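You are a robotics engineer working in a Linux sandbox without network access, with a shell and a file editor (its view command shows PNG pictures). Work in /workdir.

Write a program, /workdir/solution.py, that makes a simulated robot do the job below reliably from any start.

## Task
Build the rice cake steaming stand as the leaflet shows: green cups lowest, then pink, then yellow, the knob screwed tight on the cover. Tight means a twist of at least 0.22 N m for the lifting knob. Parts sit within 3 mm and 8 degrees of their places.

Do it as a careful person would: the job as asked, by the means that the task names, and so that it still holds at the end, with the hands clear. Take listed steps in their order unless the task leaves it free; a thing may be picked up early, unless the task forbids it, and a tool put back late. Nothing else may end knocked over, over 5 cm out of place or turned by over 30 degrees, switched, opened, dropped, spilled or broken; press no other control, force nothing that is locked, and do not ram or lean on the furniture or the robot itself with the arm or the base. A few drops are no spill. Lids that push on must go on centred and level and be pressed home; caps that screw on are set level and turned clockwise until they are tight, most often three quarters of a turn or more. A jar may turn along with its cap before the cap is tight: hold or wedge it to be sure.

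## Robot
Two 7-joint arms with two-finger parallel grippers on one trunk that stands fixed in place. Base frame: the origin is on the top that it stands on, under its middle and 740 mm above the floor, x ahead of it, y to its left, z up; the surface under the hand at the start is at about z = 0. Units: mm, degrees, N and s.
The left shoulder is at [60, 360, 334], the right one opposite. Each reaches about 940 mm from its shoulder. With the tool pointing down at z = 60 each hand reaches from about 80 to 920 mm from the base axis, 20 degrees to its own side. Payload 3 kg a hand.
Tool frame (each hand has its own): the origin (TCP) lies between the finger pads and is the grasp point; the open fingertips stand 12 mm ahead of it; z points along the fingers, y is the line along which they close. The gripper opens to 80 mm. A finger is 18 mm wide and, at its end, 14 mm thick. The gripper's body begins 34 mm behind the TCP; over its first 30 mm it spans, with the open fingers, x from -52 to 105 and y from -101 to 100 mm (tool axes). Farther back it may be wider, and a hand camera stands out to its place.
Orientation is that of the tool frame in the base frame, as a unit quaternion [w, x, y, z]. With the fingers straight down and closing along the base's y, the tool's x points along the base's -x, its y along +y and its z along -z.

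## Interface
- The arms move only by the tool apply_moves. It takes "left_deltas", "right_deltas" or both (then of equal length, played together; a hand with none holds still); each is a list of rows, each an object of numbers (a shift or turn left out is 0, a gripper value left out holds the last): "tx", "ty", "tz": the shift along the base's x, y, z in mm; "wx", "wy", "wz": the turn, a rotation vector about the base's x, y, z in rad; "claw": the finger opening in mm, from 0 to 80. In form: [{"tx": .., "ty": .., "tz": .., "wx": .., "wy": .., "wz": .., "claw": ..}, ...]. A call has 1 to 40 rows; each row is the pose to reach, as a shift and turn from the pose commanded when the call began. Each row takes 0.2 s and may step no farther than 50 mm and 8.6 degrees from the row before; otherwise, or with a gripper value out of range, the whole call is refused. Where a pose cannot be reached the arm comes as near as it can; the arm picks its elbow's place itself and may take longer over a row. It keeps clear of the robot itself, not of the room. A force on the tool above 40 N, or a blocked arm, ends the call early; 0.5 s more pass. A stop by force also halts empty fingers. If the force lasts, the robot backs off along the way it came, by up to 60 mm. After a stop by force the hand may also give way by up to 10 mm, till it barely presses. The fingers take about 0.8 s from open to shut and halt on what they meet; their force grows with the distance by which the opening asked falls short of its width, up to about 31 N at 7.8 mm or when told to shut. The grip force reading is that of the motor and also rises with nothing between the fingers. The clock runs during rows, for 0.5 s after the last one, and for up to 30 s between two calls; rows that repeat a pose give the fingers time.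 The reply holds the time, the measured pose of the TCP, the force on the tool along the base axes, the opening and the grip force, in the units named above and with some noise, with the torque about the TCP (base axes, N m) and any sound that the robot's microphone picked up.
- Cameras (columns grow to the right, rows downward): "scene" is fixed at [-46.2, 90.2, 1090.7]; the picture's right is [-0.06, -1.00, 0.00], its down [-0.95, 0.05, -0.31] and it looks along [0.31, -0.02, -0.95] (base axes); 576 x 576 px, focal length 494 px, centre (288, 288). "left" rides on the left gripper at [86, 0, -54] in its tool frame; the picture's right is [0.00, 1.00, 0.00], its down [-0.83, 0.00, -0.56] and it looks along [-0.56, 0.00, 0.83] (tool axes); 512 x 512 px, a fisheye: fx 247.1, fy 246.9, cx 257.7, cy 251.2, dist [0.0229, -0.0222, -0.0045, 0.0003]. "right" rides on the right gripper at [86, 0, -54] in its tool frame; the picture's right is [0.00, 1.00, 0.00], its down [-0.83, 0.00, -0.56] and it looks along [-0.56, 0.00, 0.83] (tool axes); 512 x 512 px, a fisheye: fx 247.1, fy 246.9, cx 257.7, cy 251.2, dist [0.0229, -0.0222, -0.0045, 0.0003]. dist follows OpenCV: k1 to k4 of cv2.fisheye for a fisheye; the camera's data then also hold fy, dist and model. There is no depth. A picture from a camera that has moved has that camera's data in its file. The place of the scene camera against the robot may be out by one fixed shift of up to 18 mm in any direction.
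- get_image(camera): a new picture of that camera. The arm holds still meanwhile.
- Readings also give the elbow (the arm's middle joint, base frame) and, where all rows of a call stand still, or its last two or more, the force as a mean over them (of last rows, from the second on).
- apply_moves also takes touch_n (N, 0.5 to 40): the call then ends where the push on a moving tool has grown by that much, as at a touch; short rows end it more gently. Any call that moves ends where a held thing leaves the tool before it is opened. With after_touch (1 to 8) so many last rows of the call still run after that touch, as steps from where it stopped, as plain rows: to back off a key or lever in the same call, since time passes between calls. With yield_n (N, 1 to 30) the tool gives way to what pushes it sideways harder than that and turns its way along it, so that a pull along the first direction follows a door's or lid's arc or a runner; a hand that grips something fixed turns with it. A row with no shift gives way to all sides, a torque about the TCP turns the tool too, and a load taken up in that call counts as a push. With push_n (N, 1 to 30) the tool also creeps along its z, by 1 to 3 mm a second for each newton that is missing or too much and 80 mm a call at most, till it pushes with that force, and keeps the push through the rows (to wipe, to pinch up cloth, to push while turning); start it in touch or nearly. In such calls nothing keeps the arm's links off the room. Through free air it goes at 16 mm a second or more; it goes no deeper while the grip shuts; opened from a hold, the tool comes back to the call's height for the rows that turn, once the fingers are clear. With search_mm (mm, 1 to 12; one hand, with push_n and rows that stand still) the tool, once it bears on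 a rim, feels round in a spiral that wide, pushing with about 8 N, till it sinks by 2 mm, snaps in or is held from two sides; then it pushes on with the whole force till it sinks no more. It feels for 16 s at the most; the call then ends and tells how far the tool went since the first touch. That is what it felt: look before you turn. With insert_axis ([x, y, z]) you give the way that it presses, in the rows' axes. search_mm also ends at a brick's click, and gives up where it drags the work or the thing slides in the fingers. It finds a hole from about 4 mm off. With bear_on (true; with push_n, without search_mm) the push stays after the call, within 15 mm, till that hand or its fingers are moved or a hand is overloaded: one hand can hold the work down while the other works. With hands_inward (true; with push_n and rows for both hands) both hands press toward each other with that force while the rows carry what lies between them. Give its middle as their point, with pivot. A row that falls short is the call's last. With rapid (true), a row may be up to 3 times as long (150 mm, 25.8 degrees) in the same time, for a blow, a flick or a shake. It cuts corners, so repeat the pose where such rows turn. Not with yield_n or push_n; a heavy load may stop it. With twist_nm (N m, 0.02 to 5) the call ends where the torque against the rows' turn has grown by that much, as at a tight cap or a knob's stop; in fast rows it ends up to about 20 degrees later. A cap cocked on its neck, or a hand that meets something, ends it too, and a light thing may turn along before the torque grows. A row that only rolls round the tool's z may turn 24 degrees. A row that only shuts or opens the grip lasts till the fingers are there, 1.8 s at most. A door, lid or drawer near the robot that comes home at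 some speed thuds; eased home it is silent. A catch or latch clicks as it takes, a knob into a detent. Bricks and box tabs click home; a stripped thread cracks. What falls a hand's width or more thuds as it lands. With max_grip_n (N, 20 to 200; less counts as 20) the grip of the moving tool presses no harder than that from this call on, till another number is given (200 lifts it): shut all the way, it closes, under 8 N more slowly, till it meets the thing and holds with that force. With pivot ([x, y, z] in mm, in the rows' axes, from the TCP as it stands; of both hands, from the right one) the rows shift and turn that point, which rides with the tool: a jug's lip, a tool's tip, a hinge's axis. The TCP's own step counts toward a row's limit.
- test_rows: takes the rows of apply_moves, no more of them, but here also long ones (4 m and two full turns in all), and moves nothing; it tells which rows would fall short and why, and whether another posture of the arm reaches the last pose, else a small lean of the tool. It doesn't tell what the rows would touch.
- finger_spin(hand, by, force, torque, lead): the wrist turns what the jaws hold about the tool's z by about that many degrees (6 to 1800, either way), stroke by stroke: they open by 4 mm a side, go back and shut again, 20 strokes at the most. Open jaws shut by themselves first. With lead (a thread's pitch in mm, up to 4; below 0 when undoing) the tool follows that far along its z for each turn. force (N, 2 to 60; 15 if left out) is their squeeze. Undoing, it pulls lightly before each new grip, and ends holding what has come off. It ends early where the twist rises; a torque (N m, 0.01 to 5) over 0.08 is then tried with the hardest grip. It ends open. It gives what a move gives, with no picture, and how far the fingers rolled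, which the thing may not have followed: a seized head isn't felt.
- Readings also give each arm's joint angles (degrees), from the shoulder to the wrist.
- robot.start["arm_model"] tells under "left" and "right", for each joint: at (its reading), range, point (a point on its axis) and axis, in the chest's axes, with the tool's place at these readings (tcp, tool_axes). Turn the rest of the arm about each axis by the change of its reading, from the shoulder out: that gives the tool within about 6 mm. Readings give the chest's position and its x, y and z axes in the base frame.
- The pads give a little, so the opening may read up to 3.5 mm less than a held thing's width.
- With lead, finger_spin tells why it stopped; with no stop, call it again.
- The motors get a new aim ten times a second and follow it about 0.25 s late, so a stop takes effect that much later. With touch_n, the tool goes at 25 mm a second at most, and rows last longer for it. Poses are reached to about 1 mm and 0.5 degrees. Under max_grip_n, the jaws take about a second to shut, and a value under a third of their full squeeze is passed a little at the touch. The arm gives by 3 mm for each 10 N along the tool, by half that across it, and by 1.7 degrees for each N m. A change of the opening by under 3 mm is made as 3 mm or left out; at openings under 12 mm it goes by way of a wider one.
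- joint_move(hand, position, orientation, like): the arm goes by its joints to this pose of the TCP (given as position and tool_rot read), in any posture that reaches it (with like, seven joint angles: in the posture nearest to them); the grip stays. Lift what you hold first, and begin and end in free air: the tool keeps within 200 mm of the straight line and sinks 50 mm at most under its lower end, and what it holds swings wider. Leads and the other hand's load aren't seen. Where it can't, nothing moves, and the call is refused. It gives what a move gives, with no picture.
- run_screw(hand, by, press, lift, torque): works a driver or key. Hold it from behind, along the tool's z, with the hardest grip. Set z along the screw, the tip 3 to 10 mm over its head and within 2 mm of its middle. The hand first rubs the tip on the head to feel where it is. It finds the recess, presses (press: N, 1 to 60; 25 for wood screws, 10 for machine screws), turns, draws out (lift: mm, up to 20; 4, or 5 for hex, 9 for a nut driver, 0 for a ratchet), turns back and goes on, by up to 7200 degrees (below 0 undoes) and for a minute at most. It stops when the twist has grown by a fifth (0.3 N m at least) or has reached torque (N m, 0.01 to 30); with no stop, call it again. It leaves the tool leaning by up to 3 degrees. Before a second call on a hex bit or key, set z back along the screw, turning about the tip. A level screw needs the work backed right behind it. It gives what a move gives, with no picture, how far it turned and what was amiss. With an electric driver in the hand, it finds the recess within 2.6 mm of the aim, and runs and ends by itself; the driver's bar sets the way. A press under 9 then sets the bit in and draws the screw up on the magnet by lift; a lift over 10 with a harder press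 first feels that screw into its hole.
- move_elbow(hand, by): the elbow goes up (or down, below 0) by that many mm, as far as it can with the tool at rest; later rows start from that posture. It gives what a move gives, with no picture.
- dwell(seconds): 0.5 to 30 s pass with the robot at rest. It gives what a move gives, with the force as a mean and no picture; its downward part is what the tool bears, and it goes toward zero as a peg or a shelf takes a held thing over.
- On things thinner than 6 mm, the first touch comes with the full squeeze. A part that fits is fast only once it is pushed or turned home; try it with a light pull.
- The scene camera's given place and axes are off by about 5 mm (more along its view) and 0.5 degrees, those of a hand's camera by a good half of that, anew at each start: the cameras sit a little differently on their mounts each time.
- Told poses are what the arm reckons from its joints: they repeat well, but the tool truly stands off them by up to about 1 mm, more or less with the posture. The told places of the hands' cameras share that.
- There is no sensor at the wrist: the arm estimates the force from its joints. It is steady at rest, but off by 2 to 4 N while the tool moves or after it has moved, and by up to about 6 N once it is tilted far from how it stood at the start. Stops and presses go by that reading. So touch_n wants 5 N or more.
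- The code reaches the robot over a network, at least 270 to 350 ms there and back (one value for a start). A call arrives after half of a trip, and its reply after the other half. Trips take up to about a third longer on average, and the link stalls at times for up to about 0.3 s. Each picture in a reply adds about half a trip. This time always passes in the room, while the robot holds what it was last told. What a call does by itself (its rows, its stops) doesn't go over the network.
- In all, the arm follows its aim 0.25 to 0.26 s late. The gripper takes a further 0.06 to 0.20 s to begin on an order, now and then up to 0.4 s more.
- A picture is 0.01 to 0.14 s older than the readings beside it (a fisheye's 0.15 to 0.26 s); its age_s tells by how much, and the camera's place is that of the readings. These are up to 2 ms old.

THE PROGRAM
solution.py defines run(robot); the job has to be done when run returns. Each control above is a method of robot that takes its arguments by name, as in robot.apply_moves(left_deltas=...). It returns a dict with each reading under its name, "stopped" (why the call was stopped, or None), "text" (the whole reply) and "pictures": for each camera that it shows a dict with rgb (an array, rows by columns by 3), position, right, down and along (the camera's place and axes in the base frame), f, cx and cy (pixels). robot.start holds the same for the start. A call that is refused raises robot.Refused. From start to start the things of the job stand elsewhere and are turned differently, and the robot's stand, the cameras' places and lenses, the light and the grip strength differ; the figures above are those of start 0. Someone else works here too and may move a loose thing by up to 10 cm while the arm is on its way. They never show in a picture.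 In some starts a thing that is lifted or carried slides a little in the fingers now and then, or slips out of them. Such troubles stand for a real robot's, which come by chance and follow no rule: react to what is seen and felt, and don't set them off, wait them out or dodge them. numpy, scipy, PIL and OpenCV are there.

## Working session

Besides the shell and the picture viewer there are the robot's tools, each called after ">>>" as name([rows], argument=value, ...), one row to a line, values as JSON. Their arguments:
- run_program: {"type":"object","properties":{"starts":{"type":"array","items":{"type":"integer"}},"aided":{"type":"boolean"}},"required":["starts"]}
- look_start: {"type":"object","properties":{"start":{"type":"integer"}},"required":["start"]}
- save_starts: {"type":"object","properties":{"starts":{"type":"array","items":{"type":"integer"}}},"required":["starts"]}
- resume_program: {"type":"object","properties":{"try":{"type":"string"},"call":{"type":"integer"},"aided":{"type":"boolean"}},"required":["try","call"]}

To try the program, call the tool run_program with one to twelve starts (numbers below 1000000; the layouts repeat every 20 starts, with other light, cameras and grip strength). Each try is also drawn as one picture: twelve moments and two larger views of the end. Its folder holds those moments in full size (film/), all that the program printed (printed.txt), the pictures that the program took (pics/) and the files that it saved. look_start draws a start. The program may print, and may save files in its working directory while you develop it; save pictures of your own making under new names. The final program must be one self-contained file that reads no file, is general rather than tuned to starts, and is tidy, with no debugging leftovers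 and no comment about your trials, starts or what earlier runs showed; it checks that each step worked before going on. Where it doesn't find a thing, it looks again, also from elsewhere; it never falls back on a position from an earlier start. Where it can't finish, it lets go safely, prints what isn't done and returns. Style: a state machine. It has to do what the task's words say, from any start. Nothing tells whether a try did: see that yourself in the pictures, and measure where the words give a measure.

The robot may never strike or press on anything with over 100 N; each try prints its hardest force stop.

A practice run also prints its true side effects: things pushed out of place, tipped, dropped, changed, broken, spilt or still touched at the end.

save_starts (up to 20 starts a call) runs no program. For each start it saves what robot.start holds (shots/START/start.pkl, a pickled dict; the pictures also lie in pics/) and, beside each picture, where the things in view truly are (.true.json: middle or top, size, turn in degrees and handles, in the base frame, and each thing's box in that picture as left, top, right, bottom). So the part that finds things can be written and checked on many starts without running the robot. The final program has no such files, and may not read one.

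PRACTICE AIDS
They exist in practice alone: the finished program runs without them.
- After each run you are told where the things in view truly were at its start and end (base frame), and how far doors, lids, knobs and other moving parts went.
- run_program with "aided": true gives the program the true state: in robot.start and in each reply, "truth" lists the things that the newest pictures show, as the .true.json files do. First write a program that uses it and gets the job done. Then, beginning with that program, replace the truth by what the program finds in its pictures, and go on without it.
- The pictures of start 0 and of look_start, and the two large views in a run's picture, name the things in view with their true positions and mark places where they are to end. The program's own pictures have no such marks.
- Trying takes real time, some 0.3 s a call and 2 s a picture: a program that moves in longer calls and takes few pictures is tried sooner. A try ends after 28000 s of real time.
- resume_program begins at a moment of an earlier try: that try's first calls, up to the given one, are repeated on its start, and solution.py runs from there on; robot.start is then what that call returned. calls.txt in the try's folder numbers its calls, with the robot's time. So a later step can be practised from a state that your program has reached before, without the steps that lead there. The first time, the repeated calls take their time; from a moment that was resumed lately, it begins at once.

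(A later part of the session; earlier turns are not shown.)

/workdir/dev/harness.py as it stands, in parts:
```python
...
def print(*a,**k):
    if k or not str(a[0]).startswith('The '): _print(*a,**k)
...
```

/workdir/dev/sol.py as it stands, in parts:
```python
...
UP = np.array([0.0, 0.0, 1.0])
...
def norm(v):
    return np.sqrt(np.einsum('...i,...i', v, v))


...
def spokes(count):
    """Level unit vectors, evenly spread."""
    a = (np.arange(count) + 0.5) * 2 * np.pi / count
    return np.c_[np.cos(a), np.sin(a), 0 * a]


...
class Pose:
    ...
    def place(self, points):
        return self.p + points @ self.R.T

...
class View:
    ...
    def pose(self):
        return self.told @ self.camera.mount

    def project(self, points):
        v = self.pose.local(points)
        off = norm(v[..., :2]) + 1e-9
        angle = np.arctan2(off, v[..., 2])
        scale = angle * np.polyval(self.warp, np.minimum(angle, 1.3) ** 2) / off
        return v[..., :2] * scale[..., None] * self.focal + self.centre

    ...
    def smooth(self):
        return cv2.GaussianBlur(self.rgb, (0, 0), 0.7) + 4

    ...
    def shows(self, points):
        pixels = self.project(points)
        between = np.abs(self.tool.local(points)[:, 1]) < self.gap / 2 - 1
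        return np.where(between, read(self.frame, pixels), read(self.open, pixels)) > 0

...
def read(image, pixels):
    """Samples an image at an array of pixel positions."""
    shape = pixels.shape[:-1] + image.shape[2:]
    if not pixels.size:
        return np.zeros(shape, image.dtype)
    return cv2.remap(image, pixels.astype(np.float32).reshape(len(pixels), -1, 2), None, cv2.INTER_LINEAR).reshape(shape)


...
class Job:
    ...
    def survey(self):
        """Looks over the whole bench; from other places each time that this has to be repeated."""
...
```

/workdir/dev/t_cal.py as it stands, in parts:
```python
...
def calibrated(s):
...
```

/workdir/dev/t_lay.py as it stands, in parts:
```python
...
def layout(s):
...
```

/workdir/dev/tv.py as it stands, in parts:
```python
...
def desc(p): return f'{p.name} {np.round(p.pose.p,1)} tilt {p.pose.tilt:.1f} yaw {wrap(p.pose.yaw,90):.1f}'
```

```bash
cd /workdir/dev; cat src/55_grasps.py; sed -n 1,260p src/60_job.py
```

```text
# ---------------------------------------------------------------- holds and places

HOLD_HEIGHT = {'cup': 27.5, 'tier': 36.0, 'cover': 18.0, 'knob': 21.0}     # of the TCP on a part
HOLD_WIDTH = {'cup': 43.0, 'tier': 21.6, 'cover': 21.6, 'knob': 32.2}
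OPENING = {'cup': 56.0, 'tier': 44.0, 'cover': 44.0, 'knob': 48.0}
LEANS = {                       # sets of leans of the tool with their costs; it leans away from the rod
    'cup': [{22: 0, 26: 25, 30: 50}, {12: 30}, {5: 45}], 'knob': [{0: 0}],
    **dict.fromkeys(PLATES, [{0: 0}, {-10: 50}, {10: 50}])}
SLANT = {'tier': 14, 'cover': 14, 'knob': 6}     # how far askew in the fingers they may go on
RESTING_TILTS = {0: 14, 54: 14, 90: 22, 180: 30}     # each with the error from which a part settles there
PALM = 32.0                     # how far behind the TCP the rod's tip may come


def over(tool, part):
    """The pose straight above a tool's, in which the part that it holds clears the others."""
    return tool + max(45, HEADROOM + 6 - part.underside()) * UP


def working_hold(kind, heading, lean, rise=0):
    return Pose((HOLD_HEIGHT[kind] + rise) * UP, tool_axes(heading, lean))


def working_holds(part, leans):
    """Holds in which a part can go onto the stand, at some leans of the tool with their costs."""
    rises = (0, 3) if part.kind == 'cup' and part.underside() < 7 else (0,)
    for lean, rise, heading in itertools.product(leans, rises, range(0, 360, 10)):
        hold = working_hold(part.kind, heading, lean, rise)
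        tool = part.pose @ hold
        if tool.axis[2] < -0.55 and abs(tool.R[2, 1]) < 0.25:
            yield Reach([over(tool, part), tool], leans[lean] + 10 * rise + 150 * abs(tool.R[2, 1]), hold)


def settling(load):
    """The leans of the tool at which a load can be set down, each with the tilt at which it will
    come to rest and a cost."""
    leans = np.arange(-50, 33, 2.0)
    tilts = np.degrees(np.arccos(np.clip((tool_axes(0, leans) @ load.pose.axis)[:, 2], -1, 1)))
    for goal, leeway in RESTING_TILTS.items():
        miss = np.abs(tilts - goal)
        if miss.min() < leeway and (goal == 0 or load.kind not in PLATES):
            yield leans[miss.argmin()], goal, 2 * goal + 4 * miss.min() + 0.5 * abs(leans[miss.argmin()])


def shifting_holds(part):
    """Any holds with the fingers closing level, to put a part down better."""
    askew = 15 < part.pose.tilt < 165
    headings = bearing(part.pose.axis) + np.array([0, 180]) if askew else range(0, 360, 20)
    leans = range(-20, 21, 10) if part.kind in PLATES else range(-50, 33, 4 if askew else 8)
    height = HOLD_HEIGHT[part.kind] if part.kind in PLATES else np.mean(SOLIDS[part.kind][1][1:])
    for heading, lean, rise in itertools.product(headings, leans, (0,) if part.kind in PLATES else (3, 9)):
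        tool = Pose(part.pose.place(height * UP) + rise * UP, tool_axes(heading, lean))
        costs = [cost + 400 * (tilt > max(0, part.pose.tilt - 20))
                 for _, tilt, cost in settling(replace(part, pose=tool.inverse() @ part.pose))]
        if costs:
            yield Reach([over(tool, part), tool], min(costs) + 0.5 * abs(lean) + 6 * rise, part.pose.inverse() @ tool)


def free_places(load, room, parts):
    """Places on the bench where a load can be put down and is easy to take up again."""
    spots = np.mgrid[270:490:35, -630:631:35].reshape(2, -1).T + [0, room.board[1]]
    floors, margin = room.floor(spots), WIDTH[load.kind] + 25
    gaps = np.min([norm(spots - x.middle[:2]) - WIDTH[x.kind] for x in parts], axis=0) - WIDTH[load.kind]
    free = (room.floor(spots, margin) == room.floor(spots, -margin)) & (gaps > 20)
    costs = np.maximum(0, 90 - gaps) + 0.2 * np.abs(spots[:, 0] - 420) + 2 * (BOARD_TOP - floors)
    costs += sum(np.maximum(0, np.abs(norm(spots - shoulder[:2]) - 560) - 150) for shoulder in SHOULDER.values())
    few = [index for index in np.argsort(costs) if free[index]][:14]
    for index, (lean, _, cost), heading in itertools.product(few, settling(load), range(0, 360, 30)):
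        part = replace(load, pose=Pose(np.zeros(3), tool_axes(heading, lean)) @ load.pose)
        part.pose += np.r_[spots[index] - part.middle[:2], floors[index] - part.underside()]
        tool = part.pose @ load.pose.inverse()
        yield Reach([over(tool, part), tool], cost + costs[index], part.pose)


def next_places(stack, kind):
    """Where the next part of a kind can go on the stand; of the seats, the most cramped comes first."""
    base = stack[0]
    plates = [part for part in stack if part.kind in PLATES]
    if kind == 'cup':
        seats = [level(*plates[-1].pose.place(seat + (PLATE - CUP_FOOT) * UP)) for seat in SEATS]
        seats.sort(key=lambda seat: min(norm(seat.p - shoulder) for shoulder in SHOULDER.values()))
        return [seat for seat in seats if all(norm(part.pose.p - seat.p) > 15 for part in stack)]
    height = COLLAR + sum(HEIGHT[plate.kind] for plate in plates)
    return [level(*base.pose.place(height * UP), base.pose.yaw)]


def placings(load, stack):
    """Reaches that take a load to its place on the stand."""
    base, back = stack[0], load.pose.inverse()
    tip = base.pose.p[2] + HEIGHT['base']
    fingers = back.place(corners(FINGER))[..., 2].min()
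    if fingers < CUP_FOOT - 2 if load.kind == 'cup' else load.pose.tilt < 180 - SLANT[load.kind]:
        return
    for rank, place in enumerate(next_places(stack, load.kind)):
        ahead = bearing(-(place @ back).R[:, 0])
        if load.kind == 'cup':
            inward = bearing(base.pose.p - place.p)
            turns = {inward + off - ahead: 1.5 * abs(off) + 1000 * rank for off in range(-64, 65, 8)}
        else:
            turns = dict.fromkeys(range(0, 360, 90 if load.kind in PLATES else 30), 0)
        for angle, cost in turns.items():
            aim = place @ level(0, 0, 0, angle)
            tool = aim @ back
            if load.kind == 'cup':
                path = [tool + 45 * UP, tool]
            else:
                above = tool + (tip + 16 - aim.p[2]) * UP
                camera_over_rod = above + -91 * unit(tool.R[:, 0] * [1, 1, 0])
                path = [camera_over_rod, above, tool + max(0, tip - PALM - tool.p[2]) * UP]
            yield Reach(path, cost, aim)


# ---------------------------------------------------------------- the job

PATIENCE = 9                    # setbacks that are put up with for one part
EASY = 80                       # a part that costs more to take is compared with others
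DETOUR = 130                    # the cost of putting a part down on the way
STROKE, PITCH = 240, 1.0        # of one turn of the wrist, and of the knob's thread
PRESS, TWIST = 18, 0.4          # on the knob, in N and N m
LOOSELY = (16, 10, 6, 3.5, 2.5, 1.5, 1.5)       # reaches, in pixels, to follow a part that has moved
CALIBRATION = (                 # looks at the base: from which side, lean, distance and aim from its foot
    (-85, 5, 280, (0, 90, 60)), (-40, -30, 270, (0, -70, 60)), (0, 10, 340, (110, 0, 60)),
    (40, -15, 260, (0, 70, 60)), (85, 5, 280, (0, -90, 60)))


@dataclass(eq=False)
class Plan:
    """How a part is taken, and whether it then goes straight onto the stand."""
    part: Part
    hand: Hand
    reach: Reach
    cost: float
    direct: bool


class Job:
    """The state machine: each state is a method that gives the next one."""

    def __init__(self, robot):
        readings = dict(robot.start)
        self.hands = {name: Hand(robot, name, readings) for name in SIDE}
        self.room = Room((374, 50), robot.start['pictures']['scene']['position'], doubt=200)
        self.stack, self.loose = [], []         # the parts on the stand, and the others
        self.hand = self.hands['left']          # the hand at work
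        self.part = self.plan = None            # the part in question, and how it is taken
        self.reach = None                       # the way to its place
        self.calibrated = False
        self.setbacks = self.strokes = 0
        self.dice = np.random.default_rng(0)

    def run(self, state):
        while state:
            try:
                state = state()
            except Setback as setback:
                print(f'Setback: {setback}.')
                self.setbacks += 1
                state = self.recover
            if self.setbacks > PATIENCE:
                return self.give_up()

    # ------------------------------------------------------------ moving about

    @property
    def parts(self):
        return self.stack + self.loose

    @property
    def due(self):
        return LEAFLET[len(self.stack)]

    def other(self, hand):
        return self.hands['left' if hand.name == 'right' else 'right']

    def nearest_hands(self, point):
        return sorted(self.hands.values(), key=lambda hand: norm(point - SHOULDER[hand.name]))

    def obstacles(self, hand, parts, gap, load=None, now=False):
        """What is in a hand's way, with the other arm where it waits, or where it is now."""
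        other = self.other(hand)
        joints = other.joints if now or other.home is None else other.home
        return Obstacles(self.room, parts, other.name, joints, gap, load)

    def travel(self, hand, joints):
        self.hand = hand
        obstacles = self.obstacles(hand, self.parts, hand.gap, hand.load, now=True)
        hand.travel(find_route(hand, obstacles, joints, self.dice))

    def park(self, hand):
        if hand.home is None:
            hand.home = waiting_posture(hand, self.obstacles(hand, [], 80))
        if norm(hand.tool.p - forward(hand.name, hand.home)[0]) > 20:
            self.travel(hand, hand.home)

    def begin(self, hand, reach):
        """Takes a hand to the first pose of a reach, with the other arm out of the way."""
        self.park(self.other(hand))
        self.travel(hand, reach.joints)

    def view_of(self, hands, point, distance, heading, lean):
        """Takes a picture of a point, about from the given distance and side."""
        def cost(other_heading, other_lean):
            return abs(other_heading - heading) + 2 * abs(other_lean - lean)

        for hand, farther in [(hand, farther) for farther in (1, 1.3, 1.7) for hand in hands]:
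            options = viewpoints(point, distance * farther, heading + np.arange(-180, 180, 15),
                                 lean + np.array([0, -12, 12, 24]), cost)
            reach = best_reach(hand, self.obstacles(hand, self.parts, hand.gap), options, 15, 30)
            if reach:
                self.begin(hand, reach)
                return hand.look()
        raise Setback('no place was found to look from')

    def placing_obstacles(self, hand, load, taken=None):
        """A load is made to fit what it goes on, which therefore is no obstacle."""
        parts = [part for part in self.loose if part is not taken]
        parts += [part for part in self.stack if load.kind == 'cup' and part.kind != 'tier']
        return self.obstacles(hand, parts, OPENING[load.kind], load)

    def placing_cost(self, hand, part, hold):
        load = replace(part, pose=hold.inverse())
        reach = best_reach(hand, self.placing_obstacles(hand, load, part), placings(load, self.stack))
        return reach.cost if reach else np.inf

    def taking(self, hand, part, holds):
        others = [other for other in self.parts if other is not part]
        return best_reach(hand, self.obstacles(hand, others, OPENING[part.kind]), holds)

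    def direct_plans(self, hand, part, leans):
        reach = self.taking(hand, part, working_holds(part, leans))
        cost = reach.cost + self.placing_cost(hand, part, reach.aim) if reach else np.inf
        return [Plan(part, hand, reach, cost, True)] if cost < np.inf else []

    def setting_down(self, hand, load, taken=None):
        others = [other for other in self.parts if other is not taken]
        obstacles = self.obstacles(hand, others, OPENING[load.kind], load)
        return best_reach(hand, obstacles, free_places(load, self.room, others))

    def detours(self, part, afterwards):
        for hand in self.hands.values():
            reach = self.taking(hand, part, shifting_holds(part))
            onward = reach and self.setting_down(hand, replace(part, pose=reach.aim.inverse()), part)
            if onward:
                yield Plan(part, hand, reach, reach.cost + onward.cost + DETOUR * (1 + 2 * part.shifts) + afterwards, False)

    # ------------------------------------------------------------ keeping track

    def sight_load(self, hand, view):
        """Measures how the load sits in the fingers."""
        part = hand.carried
        fit([part], [view], (), (5, 1, 5, 1, 8, 8), LOOSELY, held=True)
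        if part.kind == 'cover':
            part.pose = part.pose @ level(0, 0, 0, bore_yaw(part, view))
        if mark(part, [view], ()) < 0.3:
            raise Setback(f'the {part.name} is not seen in the fingers')
        hand.load.pose = view.tool.inverse() @ part.pose

    def sight_stand(self, views, others):
        """Follows the stand by its top plate and what is on it."""
        top = max(index for index, part in enumerate(self.stack) if part.kind in FLAT)
        lead, before = self.stack[top], self.stack[top].pose
        fit(self.stack[top:], views, others, (6, 6, 1, 0.3, 0.3, 6), LOOSELY[1:])
        if mark(lead, views, others) < 0.25:
            raise Setback('the stand is not where it was')
        for part in self.stack[:top]:
            part.pose += (lead.pose.p - before.p) * [1, 1, 0]

    def sight_rod(self, view):
        """Measures the rod's tip from above."""
        base = self.stack[0]
        pose, contrast = find_tip(replace(base, pose=level(*base.pose.p[:2], BOARD_TOP, base.pose.yaw)), view)
        if contrast > 0.15:
            base.pose = pose

    def find_placed(self, views, places):
        """Counts the next part as done if the views show it in one of the places."""
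        kind, colour = self.due
        for place in places:
            part = Part(kind, place, colour, True)
            fit([part], views, self.parts, (2, 2, 5, 4, 4, 5), LOOSELY[2:])
            off = place.local(part.pose.p)
            if mark(part, views, self.parts) > 0.45 and norm(off[:2]) < 3.5 and abs(off[2]) < 4 and part.pose.tilt < 7:
                part.pose = level(*part.pose.p[:2], place.p[2], part.pose.yaw)
                self.stack.append(part)
                self.setbacks = 0
                print(f'The {part.name} is in place.')
                return True
        return False

    # ------------------------------------------------------------ states: getting to know the scene

    def clear(self):
        """Takes the hands up and back from wherever they start."""
        hands = sorted(self.hands.values(), key=lambda hand: -SIDE[hand.name] * hand.tool.p[1])
        for hand in hands:
            x, y, z = hand.tool.p
            hand.slide(Pose(np.array([min(x, 460), y + 40 * SIDE[hand.name], max(z, 340)]), hand.tool.R))
        for hand in hands[::-1] if self.setbacks % 2 else hands:
            self.park(hand)
        return self.orient

    def orient(self):
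        """Finds the board, which tells where the furniture is, and the stand's base on it."""
        views = []
        for hand in self.hands.values():
            y = SIDE[hand.name] * 110 + self.dice.uniform(-30, 30) * min(self.setbacks, 3)
            views.append(self.view_of([hand], np.array([526, y, BOARD_TOP]), 420, 0, -10))
            hand.camera.balance(views[-1])
        board = find_board(views)
        if board is None:
            raise Setback('the board is not in sight')
        room = Room(board, self.room.tripod)
        self.stack = discover(views, room, [], LEAFLET[:1])
        if not self.stack:
            raise Setback('the base is not in sight')
        self.room = room
        for hand in self.hands.values():
            hand.home = None
        return self.calibrate

    def calibrate(self):
        """Learns how each camera sits on its mount from a round of looks at the base."""
        base = self.stack[0]
        for hand in (self.hand, self.other(self.hand)):
            facing = bearing(base.pose.p - SHOULDER[hand.name]) * 0.5
            views = [self.view_of([hand], base.pose.p + about_z(facing + side) @ aim, distance, facing + side, lean)
                     for side, lean, distance, aim in CALIBRATION]
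            base.pose = level(*base.pose.p[:2], BOARD_TOP, base.pose.yaw)
            fit([base], views, (), (10, 10, 0.5, 0.1, 0.1, 0.1), LOOSELY, camera=hand.camera)
            fit([base], views, (), (3, 3, 0.5, 0.1, 0.1, 20), (2.5, 2.5, 1.5, 1.5), camera=hand.camera)
            if mark(base, views, ()) < 0.6:
                self.stack, hand.camera.mount = [], Camera().mount
                raise Setback('the base is not where it was')
        self.calibrated = True
        return self.survey

    def survey(self):
        """Looks over the whole bench; from other places each time that this has to be repeated."""
        views, stray = [], min(self.setbacks, 4) / 4
        for offset in SIDE[self.hand.name] * np.array([430, 150, -150, -430]):
            point = np.r_[self.room.board + [152, offset] + stray * self.dice.uniform(-90, 50, 2), BOARD_TOP]
            hands = [self.hands['left' if offset > 0 else 'right']]
            views.append(self.view_of(hands, point, 420, stray * self.dice.uniform(-50, 50), -10))
        self.loose = []
        self.sight_stand(best_views(views, self.stack[0].middle, 2), self.stack)
        if len(self.stack) > 1 or self.setbacks:
            kind = self.due[0]
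            if kind != 'knob':
                self.find_placed(best_views(views, self.stack[-1].middle, 2), next_places(self.stack, kind))
        self.loose = discover(views, self.room, self.stack, LEAFLET[len(self.stack):])
        return self.choose

    # ------------------------------------------------------------ states: one part

    def choose(self):
        """Settles which part is taken next, with which hand and in which hold. Where none of the
        sort that is due is easy to take, one of them or a neighbour is put somewhere better first."""
        if len(self.stack) == len(LEAFLET):
            return self.straddle
        parts = [part for part in self.loose if part.sort == self.due]
        if not parts:
            raise Setback(f'no {name_of(self.due)} is in sight')
        parts.sort(key=lambda part: (not part.checked or part.pose.tilt > 15, norm(part.pose.p - self.stack[0].pose.p)))
        kind = parts[0].kind
        ways = [(self.placing_cost(hand, parts[0], working_hold(kind, 0, min(leans))) + min(leans.values()), hand, leans)
                for hand in self.hands.values() for leans in LEANS[kind]]
        ways.sort(key=lambda way: way[0])
        afterwards, plans = min(5000, ways[0][0]), []
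        for part, (placing, hand, leans) in itertools.product(parts, ways):
            if not part.checked:
                self.part = part
                return self.inspect
```

```bash
cd /workdir/dev; sed -n 260,480p src/60_job.py; cat harness.py; cat lk.py data.py t_cal.py tv.py; ls
```

```text
                return self.inspect
            if kind in PLATES or placing < min([np.inf] + [plan.cost for plan in plans]):
                plans += self.direct_plans(hand, part, leans)
            if plans and plans[-1].cost < afterwards + EASY:
                break
        if min([np.inf] + [plan.cost for plan in plans]) > afterwards + DETOUR:
            plans += [plan for part in parts for plan in self.detours(part, afterwards)]
        for part in sorted(self.loose, key=partial(apart, parts[0])):
            if not plans and part not in parts and apart(part, parts[0]) < 110:
                if not part.checked:
                    self.part = part
                    return self.inspect
                plans += self.detours(part, afterwards)
        if not plans:
            raise Setback(f'no {parts[0].name} can be reached')
        self.plan = min(plans, key=lambda plan: plan.cost)
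        self.part, self.hand = self.plan.part, self.plan.hand
        return self.approach

    def inspect(self):
        """Looks closely from two sides to tell which way a part lies."""
        part, hands = self.part, self.nearest_hands(self.part.middle)
        others = [other for other in self.parts if other is not part]
        facing = bearing(part.middle - SHOULDER[hands[0].name])
        views = [self.view_of(hands, part.middle, 170, facing + side, -8) for side in (-55, 55)]
        floors = floors_at(part.middle, self.room, others, 20)
        found, sureness = identify(*part.sort, part.middle, views, others, floors, sure=1)
        if sureness < 0.45:
            raise Setback(f'the {part.name} is not where it was')
        part.pose, part.checked = levelled(found, floors).pose, True
        return self.choose

    def approach(self):
        """Goes above the part and makes sure that it and its neighbours are still there."""
        hand, part, reach = self.hand, self.part, self.plan.reach
        self.park(self.other(hand))
        hand.grip(OPENING[part.kind])
        self.travel(hand, reach.joints)
        view = hand.look()
        others = [other for other in self.parts if other is not part]
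        tipping = 0.1 if part.pose.tilt < 0.5 else 2
        fit([part], [view], others, (6, 6, 1.5 * tipping, tipping, tipping, 5), LOOSELY)
        if mark(part, [view], others) < 0.4:
            raise Setback(f'the {part.name} is not where it was')
        for other in self.loose:
            if other is not part and norm(other.middle - part.middle) < 200 and missing(other, view, self.parts):
                raise Setback(f'the {other.name} is not where it was')
        tool = part.pose @ reach.aim
        if norm(tool.p - reach.path[-1].p) > 6:
            return self.choose
        reach.path[-1] = tool
        return self.grasp

    def grasp(self):
        hand, part = self.hand, self.part
        above, tool = self.plan.reach.path
        if hand.slide(tool, 8, touch_n=9) and hand.tool.p[2] > tool.p[2] + 3:
            raise Setback(f'the fingers met something above the {part.name}')
        hand.arrived(tool)
        hand.grip(0, max_grip_n=20 if part.kind == 'cup' else 200)
        if abs(hand.gap - HOLD_WIDTH[part.kind]) > 3:
            raise Setback(f'the fingers missed the {part.name}')
        pose = hand.tool.inverse() @ part.pose
        pose = Pose(pose.p, swing(pose.axis, unit(pose.axis * [1, 0, 1])) @ pose.R)
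        hand.load = replace(part, pose=Pose(pose.p * [1, 0, 1], pose.R))
        self.loose.remove(part)
        hand.go(above)
        return self.carry

    def carry(self):
        """Brings the load to the stand and measures both in one picture."""
        hand, load = self.hand, self.hand.load
        obstacles = self.placing_obstacles(hand, load)
        planned = self.plan.direct and best_reach(hand, obstacles, placings(load, self.stack))
        if not planned:
            return self.put_aside
        self.begin(hand, planned)
        view = hand.look()
        self.sight_load(hand, view)
        others = [*self.parts, hand.carried]
        self.sight_stand([view], others)
        if load.kind != 'cup':
            self.sight_rod(view)
        self.reach = min(placings(load, self.stack), default=None, key=lambda reach: (
            norm(reach.path[0].p - hand.tool.p) + norm(turn_of(reach.path[0].R @ hand.tool.R.T))))
        if (not self.reach or norm(self.reach.path[0].p - hand.tool.p) > 12
                or norm(turn_of(self.reach.path[0].R @ hand.tool.R.T)) > 15
                or clearance(self.placing_obstacles(hand, load), self.reach.path) < 1.5):
            self.setbacks += 0.25
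            return self.carry
        return {'cup': self.seat, 'knob': self.screw}.get(load.kind, self.thread)

    def seat(self):
        """Lowers a cup into its seat."""
        hand, work = self.hand, self.reach.path[-1]
        hand.go(work + 22 * UP)
        if hand.slide(work + 4 * UP, 4, touch_n=8):
            raise Setback('the cup did not go into its seat')
        hand.slide(work + 0.5 * UP, 2, touch_n=6)
        return self.release

    def thread(self):
        """Lowers a plate over the rod, as far as the gripper's palm lets it."""
        hand = self.hand
        astray = np.r_[self.dice.normal(0, 0.4 * min(int(self.setbacks), 2), 2), 0]
        above, work = (pose + astray for pose in self.reach.path[-2:])
        hand.go(above)
        hand.go(above + -12 * UP)
        for target, step, force in ((above + -22 * UP, 4, 7), (above + -36 * UP, 2.5, 8), (work, 5, 12)):
            if hand.slide(target, step, touch_n=force) and hand.tool.p[2] > work.p[2] + 3:
                raise Setback(f'the {hand.load.name} did not go over the rod')
        return self.release

    def screw(self):
        """Sets the knob on the stud and gives it a first turn."""
        hand = self.hand
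        hand.go(self.reach.path[-2])
        hand.roll(-STROKE / 2 - hand.wound, 8, -UP)
        stud = self.stack[0].pose.place(HEIGHT['base'] * UP)
        on_stud = level(*stud, hand.carried.pose.yaw) @ hand.load.pose.inverse()
        hand.go(on_stud + 10 * UP)
        hand.go(on_stud + 3 * UP)
        if not hand.slide(on_stud + -5 * UP, 0.8, touch_n=6):
            raise Setback('the knob did not meet the stud')
        hand.roll(STROKE, 6, -UP, pivot=(hand.carried.pose.p - hand.tool.p).tolist(), push_n=6, twist_nm=TWIST)
        self.reach = Reach([hand.tool + 25 * UP, hand.tool], aim=level(*stud - 2 * UP))
        return self.release

    def release(self):
        hand = self.hand
        hand.grip(OPENING[hand.load.kind])
        hand.load = None
        hand.go(self.reach.path[-2])
        if not self.find_placed([hand.look()], [self.reach.aim]):
            raise Setback('the part does not sit in its place')
        return self.choose

    def put_aside(self):
        """Puts the load down on the board, as nearly upright as can be, to take it anew."""
        hand, load = self.hand, self.hand.load
        reach = self.setting_down(hand, load)
        if not reach:
            raise Setback(f'there is no place to put the {load.name} down')
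        self.begin(hand, reach)
        self.sight_load(hand, hand.look())
        hand.slide(hand.tool + (self.room.floor(reach.aim.p) - hand.carried.underside()) * UP, 5, touch_n=6)
        hand.grip(OPENING[load.kind])
        self.loose.append(replace(hand.carried, checked=False, shifts=load.shifts + 1))
        hand.load = None
        hand.go(reach.path[0])
        self.setbacks += 0.5
        return self.choose

    # ------------------------------------------------------------ states: the end

    def straddle(self):
        """Measures the knob from above and brings open fingers round it."""
        knob = self.stack[-1]
        load = replace(knob, pose=working_hold('knob', 0, 0).inverse())
        reaches = [(best_reach(hand, self.placing_obstacles(hand, load), placings(load, self.stack[:-1])), hand)
                   for hand in self.hands.values()]
        reach, hand = min(reaches, key=lambda pair: pair[0].cost if pair[0] else np.inf)
        if not reach:
            raise Setback('the knob can not be reached')
        self.begin(hand, reach)
        hand.grip(OPENING['knob'])
        self.sight_stand([hand.look()], self.parts)
        hand.go(Pose(knob.pose.p + 45 * UP, reach.path[-1].R))
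        return self.tighten

    def tighten(self):
        """One stroke: grips the knob anew and turns it, pressing down so that the stand stays put."""
        hand, knob = self.hand, self.stack[-1]
        hand.roll(-STROKE / 2 - hand.wound, 22)
        hand.go(level(*knob.pose.p) @ working_hold('knob', bearing(-hand.tool.R[:, 0]), 0), 10)
        hand.grip(0, max_grip_n=200)
        start = hand.wound
        stopped = hand.roll(STROKE, 6, push_n=PRESS, twist_nm=TWIST)
        turned = hand.wound - start
        hand.call('dwell', seconds=1)
        hand.grip(OPENING['knob'])
        hand.call('dwell', seconds=1)
        knob.pose += -turned / 360 * PITCH * UP
        self.strokes += 1
        if (stopped and turned < 20) or self.strokes > 16:
            return None
        return self.tighten

    def recover(self):
        """Gets the hand clear after a setback, and picks the job up from what is known."""
        hand = self.hand
        if hand.load and abs(hand.gap - HOLD_WIDTH[hand.load.kind]) > 3:
            hand.load = None
        if not hand.load and hand.gap < 50:
            hand.grip(hand.gap + 14)
        self.rise(hand)
        if hand.load:
            return self.carry
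        if not self.stack:
            return self.clear
        return self.survey if self.calibrated else self.calibrate

    def rise(self, hand):
        lowest = self.obstacles(hand, [], hand.gap, hand.load).lowest(hand.tool)
        goal = HEADROOM + 6
        if self.stack and norm((hand.tool.p - self.stack[0].pose.p)[:2]) < 30:
            goal = BOARD_TOP + HEIGHT['base'] + 16
        elif self.stack and norm((hand.tool.p - self.stack[0].pose.p)[:2]) < 70:
            goal = max(goal, self.stack[-1].pose.p[2] + 55)
        if lowest < goal:
            hand.slide(hand.tool + (goal - lowest) * UP, 15)

    def give_up(self):
        print('Not done:', ', '.join(map(name_of, LEAFLET[len(self.stack):])))


def run(robot):
    job = Job(robot)
    job.run(job.clear)

# ======== dev harness ========
import pickle as _pk, time as _time, os as _os, glob as _glob, traceback as _tb
def _desc(p): return f'{p.name} {np.round(p.pose.p,1).tolist()} t{p.pose.tilt:.1f} y{wrap(p.pose.yaw,90):.1f}'
def _log(*a,**k):
    with open('log.txt','a') as f: _print(*a,file=f,**k)
class _Robot:
    def __init__(s,r): s.r=r; s.n=0; s.start=r.start; s.Refused=r.Refused; s.job=None; s.state=''
    def __getattr__(s,k):
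        f=getattr(s.r,k)
        def g(**a):
            s.n+=1
            try: rep=f(**a)
            except s.r.Refused as e:
                _log(s.n,k,'REFUSED',e,{x:np.round(v,1).tolist() if isinstance(v,list) and not isinstance(v[0],dict) else '' for x,v in a.items()}); s.n-=1; raise
            if k=='get_image':
                _log(s.n,'look',a['camera'])
                with open('looks.pkl','ab') as o: _pk.dump((s.n,s.state,a['camera'],_pk.dumps(s.job),rep.get('truth')),o)
            elif 'clock' in rep:
                h=a.get('hand') or ('left' if 'left_deltas' in a else 'right' if 'right_deltas' in a else s.job.hand.name)
                ex=[l[:150] for l in rep['text'].split('\n') if l.strip() and not l.startswith(('clock','left_','right_','chest','left joints','right joints','truth'))]
                last={x:round(v,2) for x,v in a[h+'_deltas'][-1].items() if abs(v)>.005 or x=='claw'} if h+'_deltas' in a else (np.round(a['like']).astype(int).tolist() if 'like' in a else a)
                _log(s.n,f"{rep['clock']:.0f}s",k[:5],h[0],last,'->',list(rep[h+'_position']),np.round(rep[h+'_joint angles']).astype(int).tolist(),'g',rep[h+'_finger_gap'],'F',list(rep[h+'_wrist_force']),'T',rep[h+'_wrist_torque'][2],*ex)
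            return rep
        return g
Hand.__getstate__=lambda s:{k:({x:y for x,y in v.items() if x not in('pictures','arm_model','truth')} if k=='readings' else v) for k,v in s.__dict__.items() if k!='robot'}
_mark=mark
def _wrap(name):
    f=getattr(Job,name)
    def g(self):
        r=self.hands['left'].robot; r.state=name
        _log(f'--- {name} @{r.n} step {len(self.stack)}')
        with open('states.pkl','ab') as o: _pk.dump((r.n,name,self.hands['left'].readings['clock'],_pk.dumps(self)),o)
        t=_time.process_time()
        try: return f(self)
        except Setback as e:
            _log('!!! setback',e); raise
        finally:
            dt=_time.process_time()-t
            if dt>1.5: _log(f'    cpu {dt:.1f}')
            if name=='calibrate': _log('   ',*[f'{np.round(h.camera.mount.p,1)} {np.round(turn_of(h.camera.mount.R),2)}' for h in self.hands.values()],_desc(self.stack[0]) if self.stack else '')
            if name=='survey': _log('   ',*map(_desc,self.parts),sep=' | ')
            if name in('inspect','approach'): _log('   ',_desc(self.part))
            if name=='carry' and self.hand.load: _log('    load',_desc(self.hand.load),'rod',_desc(self.stack[0]),'top',_desc([p for p in self.stack if p.kind in FLAT][-1]))
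            if name=='release': _log('   ',_desc(self.stack[-1]))
    g.__name__=name; setattr(Job,name,g)
for _n in 'clear orient calibrate survey choose inspect approach grasp carry seat thread release put_aside screw straddle tighten review finish recover give_up'.split():
    if hasattr(Job,_n): _wrap(_n)
def _stream(f):
    with open(f,'rb') as o:
        while True:
            try: yield _pk.load(o)
            except EOFError: return
_print=print
def print(*a,**k):
    if k or not str(a[0]).startswith('The '): _print(*a,**k)
def _mark_logged(part,views,others):
    import sys
    m=_mark(part,views,others); c=sys._getframe(1).f_code.co_name
    if c not in('rated','sight_load','sight_stand'): _log(f'    mark[{c}] {m:.2f} {_desc(part)}')
    return m
mark=_mark_logged
def run(robot):
    import sys,types
    mod=types.ModuleType('sol'); mod.__dict__.update(globals()); sys.modules['sol']=mod
    for c in (Job,Hand,Camera,Pose,Part,Room,Reach,Plan): c.__module__='sol'
    r=_Robot(robot); t0=_time.time()
    if robot.start['clock']>0:
        src,name=open('/workdir/dev/resume.txt').read().split()[:2]
        n,_,_,blob=min((x for x in _stream(f'/workdir/runs/{src}/states.pkl') if x[1]==name),key=lambda x:abs(x[2]-robot.start['clock']))
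        job=_pk.loads(blob); readings=dict(job.hands['left'].readings); readings.update(robot.start); r.n=n
        for h in job.hands.values(): h.robot=r; h.readings=readings
        state=getattr(job,name)
        class _R: start=dict(readings,pictures={'scene':{'position':job.room.tripod}})
        for k,v in Job(_R).__dict__.items(): job.__dict__.setdefault(k,v)
    else:
        job=Job(r); state=job.clear
    r.job=job
    try: job.run(state)
    except Exception: _print(_tb.format_exc()[-1500:])
    _print(f'calls {r.n} clock {job.hand.readings["clock"]} real {_time.time()-t0:.0f} cpu {_time.process_time():.0f} step {len(job.stack)}')
from tv import *
import sol,glob,sys,os
def stream(f):
    with open(f,'rb') as o:
        while True:
            try: yield pickle.load(o)
            except EOFError: return
def rundir(r): return glob.glob(f'/workdir/runs/{r}')[0]
def looks(run):
    d=rundir(run); pics=sorted(f[:-4] for f in glob.glob(d+'/pics/*.png') if '/000_' not in f); out=[]
    S=list(stream(d+'/looks.pkl'))
    for (n,state,cam,blob,truth),f in zip(S,pics[-len(S):]):
        job=pickle.loads(blob); h=job.hands[cam]; assert f.endswith(cam)
        v=View(js(f),h.camera,h.tool,h.gap); v.n,v.state,v.hand,v.job,v.truth,v.h=n,state,cam,job,truth,h; out.append(v)
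    return out
def states(run): return [(n,name,clock,pickle.loads(b)) for n,name,clock,b in stream(rundir(run)+'/states.pkl')]
import pickle,glob,numpy as np
def survey(s):
    f=glob.glob(f'/workdir/runs/00[89]_start{s}/shots.pkl')[0]
    S=pickle.load(open(f,'rb'))
    T={}
    for t,c,r in S:
        for x in r['truth']: T[(x['name'],tuple(x['centre']))]=x
    return [(c,r['pictures'][c]) for t,c,r in S],list(T.values())
SY={0:100,1:50,2:-50,3:50,4:50,5:-130,6:100,7:250,8:-50,9:-50,10:-50,11:50,12:-50,13:50,14:0,15:50,16:150,17:-50,18:50,19:-50}
from t_find import *
import os
def truth_parts(T):
    P=[]
    for x in T:
        if x['tilt']>0.5: continue
        k=x['name'].split()[-1]; c=x['centre']
        P.append(Part(k,level(c[0],c[1],x['foot_top_z'][0],x['yaw']),x['name'].split()[0] if k=='cup' else ''))
    return P
def calibrated(s):
    views,cams,T=load_survey(s); P=truth_parts(T)
    f=f'/tmp/cal{s}.pkl'
    if os.path.exists(f):
        for h,m in pickle.load(open(f,'rb')).items(): cams[h].mount=Pose(*m)
    else:
        for h,c in cams.items():
            fit(P,[v for v in views if v.camera is c],P,(.3,.3,.3,.01,.01,.01),(12,8,5,3.5,2.5,1.5,1.5),camera=c)
        pickle.dump({h:(c.mount.p,c.mount.R) for h,c in cams.items()},open(f,'wb'))
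    return views,cams,T,P
if __name__=='__main__':
  for s in range(20):
    views,cams,T,P=calibrated(s)
    print(s,*[f'{np.round(c.mount.p,1)} {np.round(turn_of(c.mount.R),2)}' for c in cams.values()])
from sol import *
import pickle,json
from PIL import Image
from cam import hcat
from data import survey,SY
_u,_,_v=np.linalg.svd(np.array([[0,-.83,-.56],[1,0,0],[0,-.56,.83]])); RC=_u@_v
def mkview(pic,camera,gap=80):
    v=View(pic,camera,None,gap); R=v.told.R@RC.T; v.tool=Pose(v.told.p-R@CAMERA_AT,R); return v
def js(f):
    d=json.load(open(f+'.json')); d['rgb']=np.array(Image.open(f+'.png').convert('RGB')); return d
def shots(run): return [r['pictures'][c] for t,c,r in pickle.load(open(f'/workdir/runs/{run}/shots.pkl','rb'))]
def draw(view,parts,others=(),size=500,crop=True,tint=None,gamma=1):
    U=[trace(view,p,others) for p in parts]
    u=np.concatenate([t[2] for t in U]+[np.zeros((0,2))]); e=np.concatenate([t[4] for t in U]+[np.zeros(0,bool)])
    if crop and len(u): lo=u.min(0)-10; sz=(u.max(0)-u.min(0)).max()+20
    else: lo=np.zeros(2); sz=512
    sc=size/sz
    src=(255*(view.rgb/255)**gamma).astype(np.uint8) if tint is None else np.repeat((view.tint(tint)*255).astype(np.uint8)[...,None],3,2)
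    im=cv2.warpAffine(src,np.array([[sc,0,-lo[0]*sc],[0,sc,-lo[1]*sc]]),(size,size),flags=cv2.INTER_CUBIC)
    for a,b in zip(u,e): cv2.circle(im,tuple(np.round((a-lo)*sc).astype(int)),1,(255,0,255) if b else (0,120,255),-1)
    return Image.fromarray(im)
def desc(p): return f'{p.name} {np.round(p.pose.p,1)} tilt {p.pose.tilt:.1f} yaw {wrap(p.pose.yaw,90):.1f}'
build.py
cam.py
data.py
ed.py
exp1.py
harness.py
ik.py
kin.py
lg
lk.py
m1.py
m2.py
m3.py
m4.py
meas.py
mini.py
mont.py
mosaic.py
resume.txt
sb
sol.py
src
t_b.py
t_bore.py
t_c.py
t_c2.py
t_c3.py
t_c4.py
t_c5.py
t_cal.py
t_cal2.py
t_cal3.py
t_cup.py
t_d15.py
t_dbg.py
t_dbg2.py
t_find.py
t_find2.py
t_k.py
t_lay.py
t_plan.py
t_prof.py
t_rf.py
t_rod.py
t_seat.py
t_self.py
t_self2.py
t_self3.py
t_self4.py
t_tip.py
t_tip2.py
tv.py
```

```bash
cd /workdir/dev; cat t_find.py; cat t_find2.py; cat t_k.py; cat t_lay.py; cat build.py; python3 build.py; cat > /tmp/shade.py <<'E'
import sys; sys.path.insert(0,'/workdir/dev')
from t_cal import *
for s in range(20):
    views,cams,T,P=calibrated(s)
    kn=[p for p in P if p.kind=='knob']; cv=[p for p in P if p.kind=='cover']
    out=[]
    for v in views:
        sh=v.smooth[...,1]/v.camera.brightness
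        a=b=None
        for k in kn:
            pts=k.pose.place(np.r_[12*spokes(12),6*spokes(6)]+25*UP)
            if v.shows(pts).all() and norm(k.middle-v.pose.p)<520: a=read(sh,v.project(pts))
        for k in cv:
            pts=k.pose.place(np.r_[60*spokes(24),35*spokes(12)]+3*UP)
            if v.shows(pts).all() and norm(k.middle-v.pose.p)<520: b=read(sh,v.project(pts))
        if a is not None: out.append(f'K{np.median(a):.2f}')
        if b is not None: out.append(f'C{np.percentile(b,10):.2f}-{np.median(b):.2f}')
    print(s,[round(float(c.brightness)) for c in cams.values()],*sorted(out))
E
python3 /tmp/shade.py
```

```text
from tv import *
import time,sys
KIT=[('base','')]+[('tier','')]*3+[('cover',''),('knob','')]+[('cup',c) for c in COLOURS for _ in range(4)]
def load_survey(s):
    V,T=survey(s); cams={'left':Camera(),'right':Camera()}
    views=[mkview(p,cams[h]) for h,p in V[:6]]
    cams['left'].balance(views[3]); cams['right'].balance(views[5])
    return views,cams,T
if __name__=='__main__':
  for s in map(int,sys.argv[1:]):
    views,cams,T=load_survey(s); t=time.time()
    cams["left"].mount=Pose(np.zeros(3),np.eye(3))
    b=find_board([views[3],views[5]]); room=Room(b,[0,0]); F=discover(views,room,[],KIT); dt=time.time()-t
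    out=[]
    for x in T:
        c=np.array(x['centre']); m=[p for p in F if p.kind==x['name'].split()[-1] and (p.kind!='cup' or p.colour==x['name'].split()[0])]
        p=min(m,key=lambda p:norm(p.middle-c),default=None)
        if p is None or norm(p.middle-c)>12 or abs(p.pose.tilt-x['tilt'])>8 or p.mark<.6: out.append(f"{x['name']} {c} t{x['tilt']} -> {desc(p) if p else None} {p.mark if p else 0:.2f}")
    print(s,b-[0,SY[s]],len(F),f'{dt:.1f}s',[f'{desc(p)} {p.mark:.2f}' for p in F if p.kind in('base','knob')],*out,sep=' | ',flush=True)
from t_cal import *
for s in map(int,sys.argv[1:]):
    views,cams,T,P=calibrated(s); t=time.time()
    b=find_board([views[3],views[5]]); room=Room(b,[0,0]); F=discover(views,room,[],KIT); dt=time.time()-t
    out=[]; worst=0
    for x in T:
        c=np.array(x['centre']); m=[p for p in F if p.kind==x['name'].split()[-1] and (p.kind!='cup' or p.colour==x['name'].split()[0])]
        p=min(m,key=lambda p:norm(p.middle-c),default=None)
        if p is None or norm(p.middle-c)>4 or abs(p.pose.tilt-x['tilt'])>6 or p.mark<.65: out.append(f"{x['name']} {c} t{x['tilt']} -> {np.round(p.middle-c,1) if p else None} t{p.pose.tilt:.0f} {p.mark if p else 0:.2f}")
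        else: worst=max(worst,norm(p.middle-c))
    print(s,len(F),f'{dt:.1f}s {worst:.1f}',[f'{desc(p)} {p.mark:.2f}' for p in F if p.kind in('knob')],*out,sep=' | ',flush=True)
from tv import *
import glob,time
for s in range(20):
    f=f'/workdir/shots/{s}/start.pkl'
    d=pickle.load(open(f,'rb')); o=[]
    for h in SIDE:
        w,*x=d[h+'_tool_rot']; T=Pose(np.array(d[h+'_position']),Rotation.from_quat([*x,w]).as_matrix())
        v=View(d['pictures'][h],Camera(),T,80); m=T.inverse()@v.told
        q=np.array(d[h+'_joint angles']); p,R,e,_=forward(h,q); t=time.time(); Q=inverse(h,T); dt=time.time()-t
        P=forward(h,Q)
        o.append(f'{np.round(m.p,1)} {np.round(turn_of(m.R@RC.T),1)} fk {norm(p-T.p):.1f} {norm(turn_of(R@T.R.T)):.2f} ik {np.abs(Q-q).max(1).min():.0f} {norm(P[0]-T.p).max():.2f} {dt*1e3:.1f}ms')
    if s%3==0: print(s,*o,np.round(d['pictures']['scene']['position']),d['chest position'])
print({k:v for k,v in d['pictures']['left'].items() if k!='rgb'}); print(list(d))
from t_cal import *
import sol,glob
def layout(s):
    f=f'/tmp/lay{s}.pkl'
    if os.path.exists(f): return pickle.load(open(f,'rb'))
    views,cams,T,P=calibrated(s); b=find_board([views[3],views[5]]); room=Room(b,[0,0]); F=discover(views,room,[],KIT)
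    for x in T:
        c=np.array(x['centre']); p=min(F,key=lambda p:norm(p.middle-c))
        if p.kind=='cup' and x['tilt']>30:
            d=np.abs(c[:2]-b)-BOARD_HALF; way=(180 if c[0]<300 else 0) if d[0]>d[1] else -90
            R=about_z(way)@about_y(x['tilt']); p.pose=Pose(c-15*R[:,2],R)
    k=[p for p in F if p.kind=='knob'][0]
    if s not in(3,6,7,14): k.pose=level(*k.middle[:2],14)
    for p in F: p.checked=True
    pickle.dump((b,F),open(f,'wb')); return b,F
if __name__=='__main__':
    for s in map(int,sys.argv[1:]): print(s,len(layout(s)[1]),end='; ')
import glob,sys
src=''.join(open(f).read() for f in sorted(glob.glob('/workdir/dev/src/*.py')))
open('/workdir/dev/sol.py','w').write(src.rstrip()+'\n')
extra=''.join(open(f).read() for f in sys.argv[2:])
if len(sys.argv)>1: open('/workdir/solution.py','w').write(src.rstrip()+'\n'+extra)
0 [92, 101]
1 [136, 113] C1.72-1.94 C1.86-1.91 C1.91-1.91 C1.91-1.91
2 [93, 103] C1.51-1.60 C1.54-1.60 C1.81-1.91
3 [93, 97] C1.54-1.64 C1.57-1.69 C1.61-1.68
4 [109, 105] C1.51-1.58 C1.51-1.59 C1.55-1.65 C1.58-1.66
5 [111, 99] C1.39-1.45 C1.56-1.63 C1.57-1.63
6 [93, 90] C1.47-1.64 C1.48-1.58 C1.60-1.72
7 [84, 99] C1.39-1.48 C1.40-1.52 C1.46-1.63
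8 [93, 86] C1.59-1.64 C1.61-1.66 C1.78-1.84
9 [95, 85]
10 [100, 110] C1.58-1.62 C1.58-1.63 C1.71-1.78
11 [77, 108] C1.66-1.71 C1.67-1.77 C1.80-1.90
12 [112, 101] C1.55-1.70 C1.72-1.84 C1.80-1.96
13 [85, 98]
14 [97, 101] C1.89-1.98 C1.91-2.08 C2.14-2.19
15 [96, 91]
16 [102, 124] C1.45-1.52 C1.52-1.58 C1.62-1.69
17 [110, 106] C1.96-2.09 C2.05-2.10 C2.14-2.26
18 [110, 112] C1.44-1.56 C1.54-1.60 C1.70-1.87
19 [91, 99] C1.64-1.69 C1.64-1.70 C1.75-1.83
```

```bash
cd /workdir/dev; python3 - <<'E'
from t_cal import *
for s in (0,1,3,6,7,14):
    V,T=survey(s); print(s,[x for x in T if 'knob' in x['name']], sorted({x['name'] for x in T}))
E
cat > /tmp/shade.py <<'E'
import sys; sys.path.insert(0,'/workdir/dev')
from t_lay import *
for s in range(20):
    views,cams,T,P=calibrated(s)
    b,F=layout(s)
    kn=[p for p in F if p.kind=='knob']
    out=[]
    for v in views:
        sh=v.smooth[...,1]/v.camera.brightness
        a=b=None
        for k in kn:
            pts=k.pose.place(np.r_[12*spokes(12),6*spokes(6)]+25*UP)
            if v.shows(pts).all() and norm(k.middle-v.pose.p)<620: a=read(sh,v.project(pts))
        if a is not None: out.append(f'K{np.median(a):.2f}')
    print(s,[round(float(c.brightness)) for c in cams.values()],*sorted(out),desc(kn[0]))
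E
python3 /tmp/shade.py
```

```text
0 [] ['drip cover', 'green cake cup', 'pink cake cup', 'steaming tier', 'yellow cake cup']
1 [] ['drip cover', 'green cake cup', 'pink cake cup', 'steaming tier', 'yellow cake cup']
3 [] ['drip cover', 'green cake cup', 'pink cake cup', 'steaming tier', 'yellow cake cup']
6 [] ['drip cover', 'green cake cup', 'pink cake cup', 'steaming tier', 'yellow cake cup']
7 [] ['drip cover', 'green cake cup', 'pink cake cup', 'steaming tier', 'yellow cake cup']
14 [] ['drip cover', 'green cake cup', 'pink cake cup', 'steaming tier', 'yellow cake cup']
0 [92, 101] K0.61 K0.63 K0.64 K0.70 K0.72 knob [477.7  52.   14. ] tilt 0.0 yaw 0.0
1 [136, 113] K0.82 K0.86 K0.89 K0.89 K0.93 knob [523.6  67.6  14. ] tilt 0.0 yaw 0.0
2 [93, 103] K0.63 K0.63 K0.63 K0.74 knob [518.1 -49.7  14. ] tilt 0.0 yaw 0.0
3 [93, 97] K0.48 K0.50 K0.51 K0.55 knob [544.   45.7  18.1] tilt 94.0 yaw 0.8
4 [109, 105] K0.62 K0.64 K0.65 K0.74 knob [500.7  28.9  14. ] tilt 0.0 yaw 0.0
5 [111, 99] K0.54 K0.63 K0.64 K0.68 K0.70 knob [ 484.8 -153.5   14. ] tilt 0.0 yaw 0.0
6 [93, 90] K0.75 K0.77 K0.79 K0.82 K0.84 knob [538.6 118.9   8.4] tilt 63.2 yaw 2.5
7 [84, 99] K0.53 K0.56 K0.64 K0.65 knob [550.8 258.8   0. ] tilt 0.0 yaw -0.0
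8 [93, 86] K0.63 K0.64 K0.70 K0.70 knob [478.  -34.1  14. ] tilt 0.0 yaw 0.0
9 [95, 85] K0.63 K0.69 K0.71 K0.74 K0.76 knob [507.7 -67.1  14. ] tilt 0.0 yaw 0.0
10 [100, 110] K0.62 K0.67 K0.68 K0.71 K0.72 knob [509.7 -83.3  14. ] tilt 0.0 yaw 0.0
11 [77, 108] K0.64 K0.67 K0.70 K0.72 knob [502.5  17.9  14. ] tilt 0.0 yaw 0.0
12 [112, 101] K0.66 K0.67 K0.72 K0.72 knob [522.5 -16.4  14. ] tilt 0.0 yaw 0.0
13 [85, 98] K0.66 K0.70 K0.71 K0.72 K0.73 knob [491.8  76.6  14. ] tilt 0.0 yaw 0.0
14 [97, 101] K0.46 K0.50 K0.50 K0.51 knob [613.5  10.6  25.7] tilt 179.3 yaw 29.3
15 [96, 91] K0.68 K0.74 K0.75 K0.77 knob [482.9   9.7  14. ] tilt 0.0 yaw 0.0
16 [102, 124] K0.62 K0.63 K0.65 K0.68 K0.70 knob [447.9 116.1  14. ] tilt 0.0 yaw 0.0
17 [110, 106] K0.65 K0.73 K0.75 K0.79 knob [457.8 -32.1  14. ] tilt 0.0 yaw 0.0
18 [110, 112] K0.62 K0.66 K0.70 K0.73 knob [524.7  44.6  14. ] tilt 0.0 yaw 0.0
19 [91, 99] K0.62 K0.65 K0.67 K0.68 knob [478.4 -35.8  14. ] tilt 0.0 yaw 0.0
```

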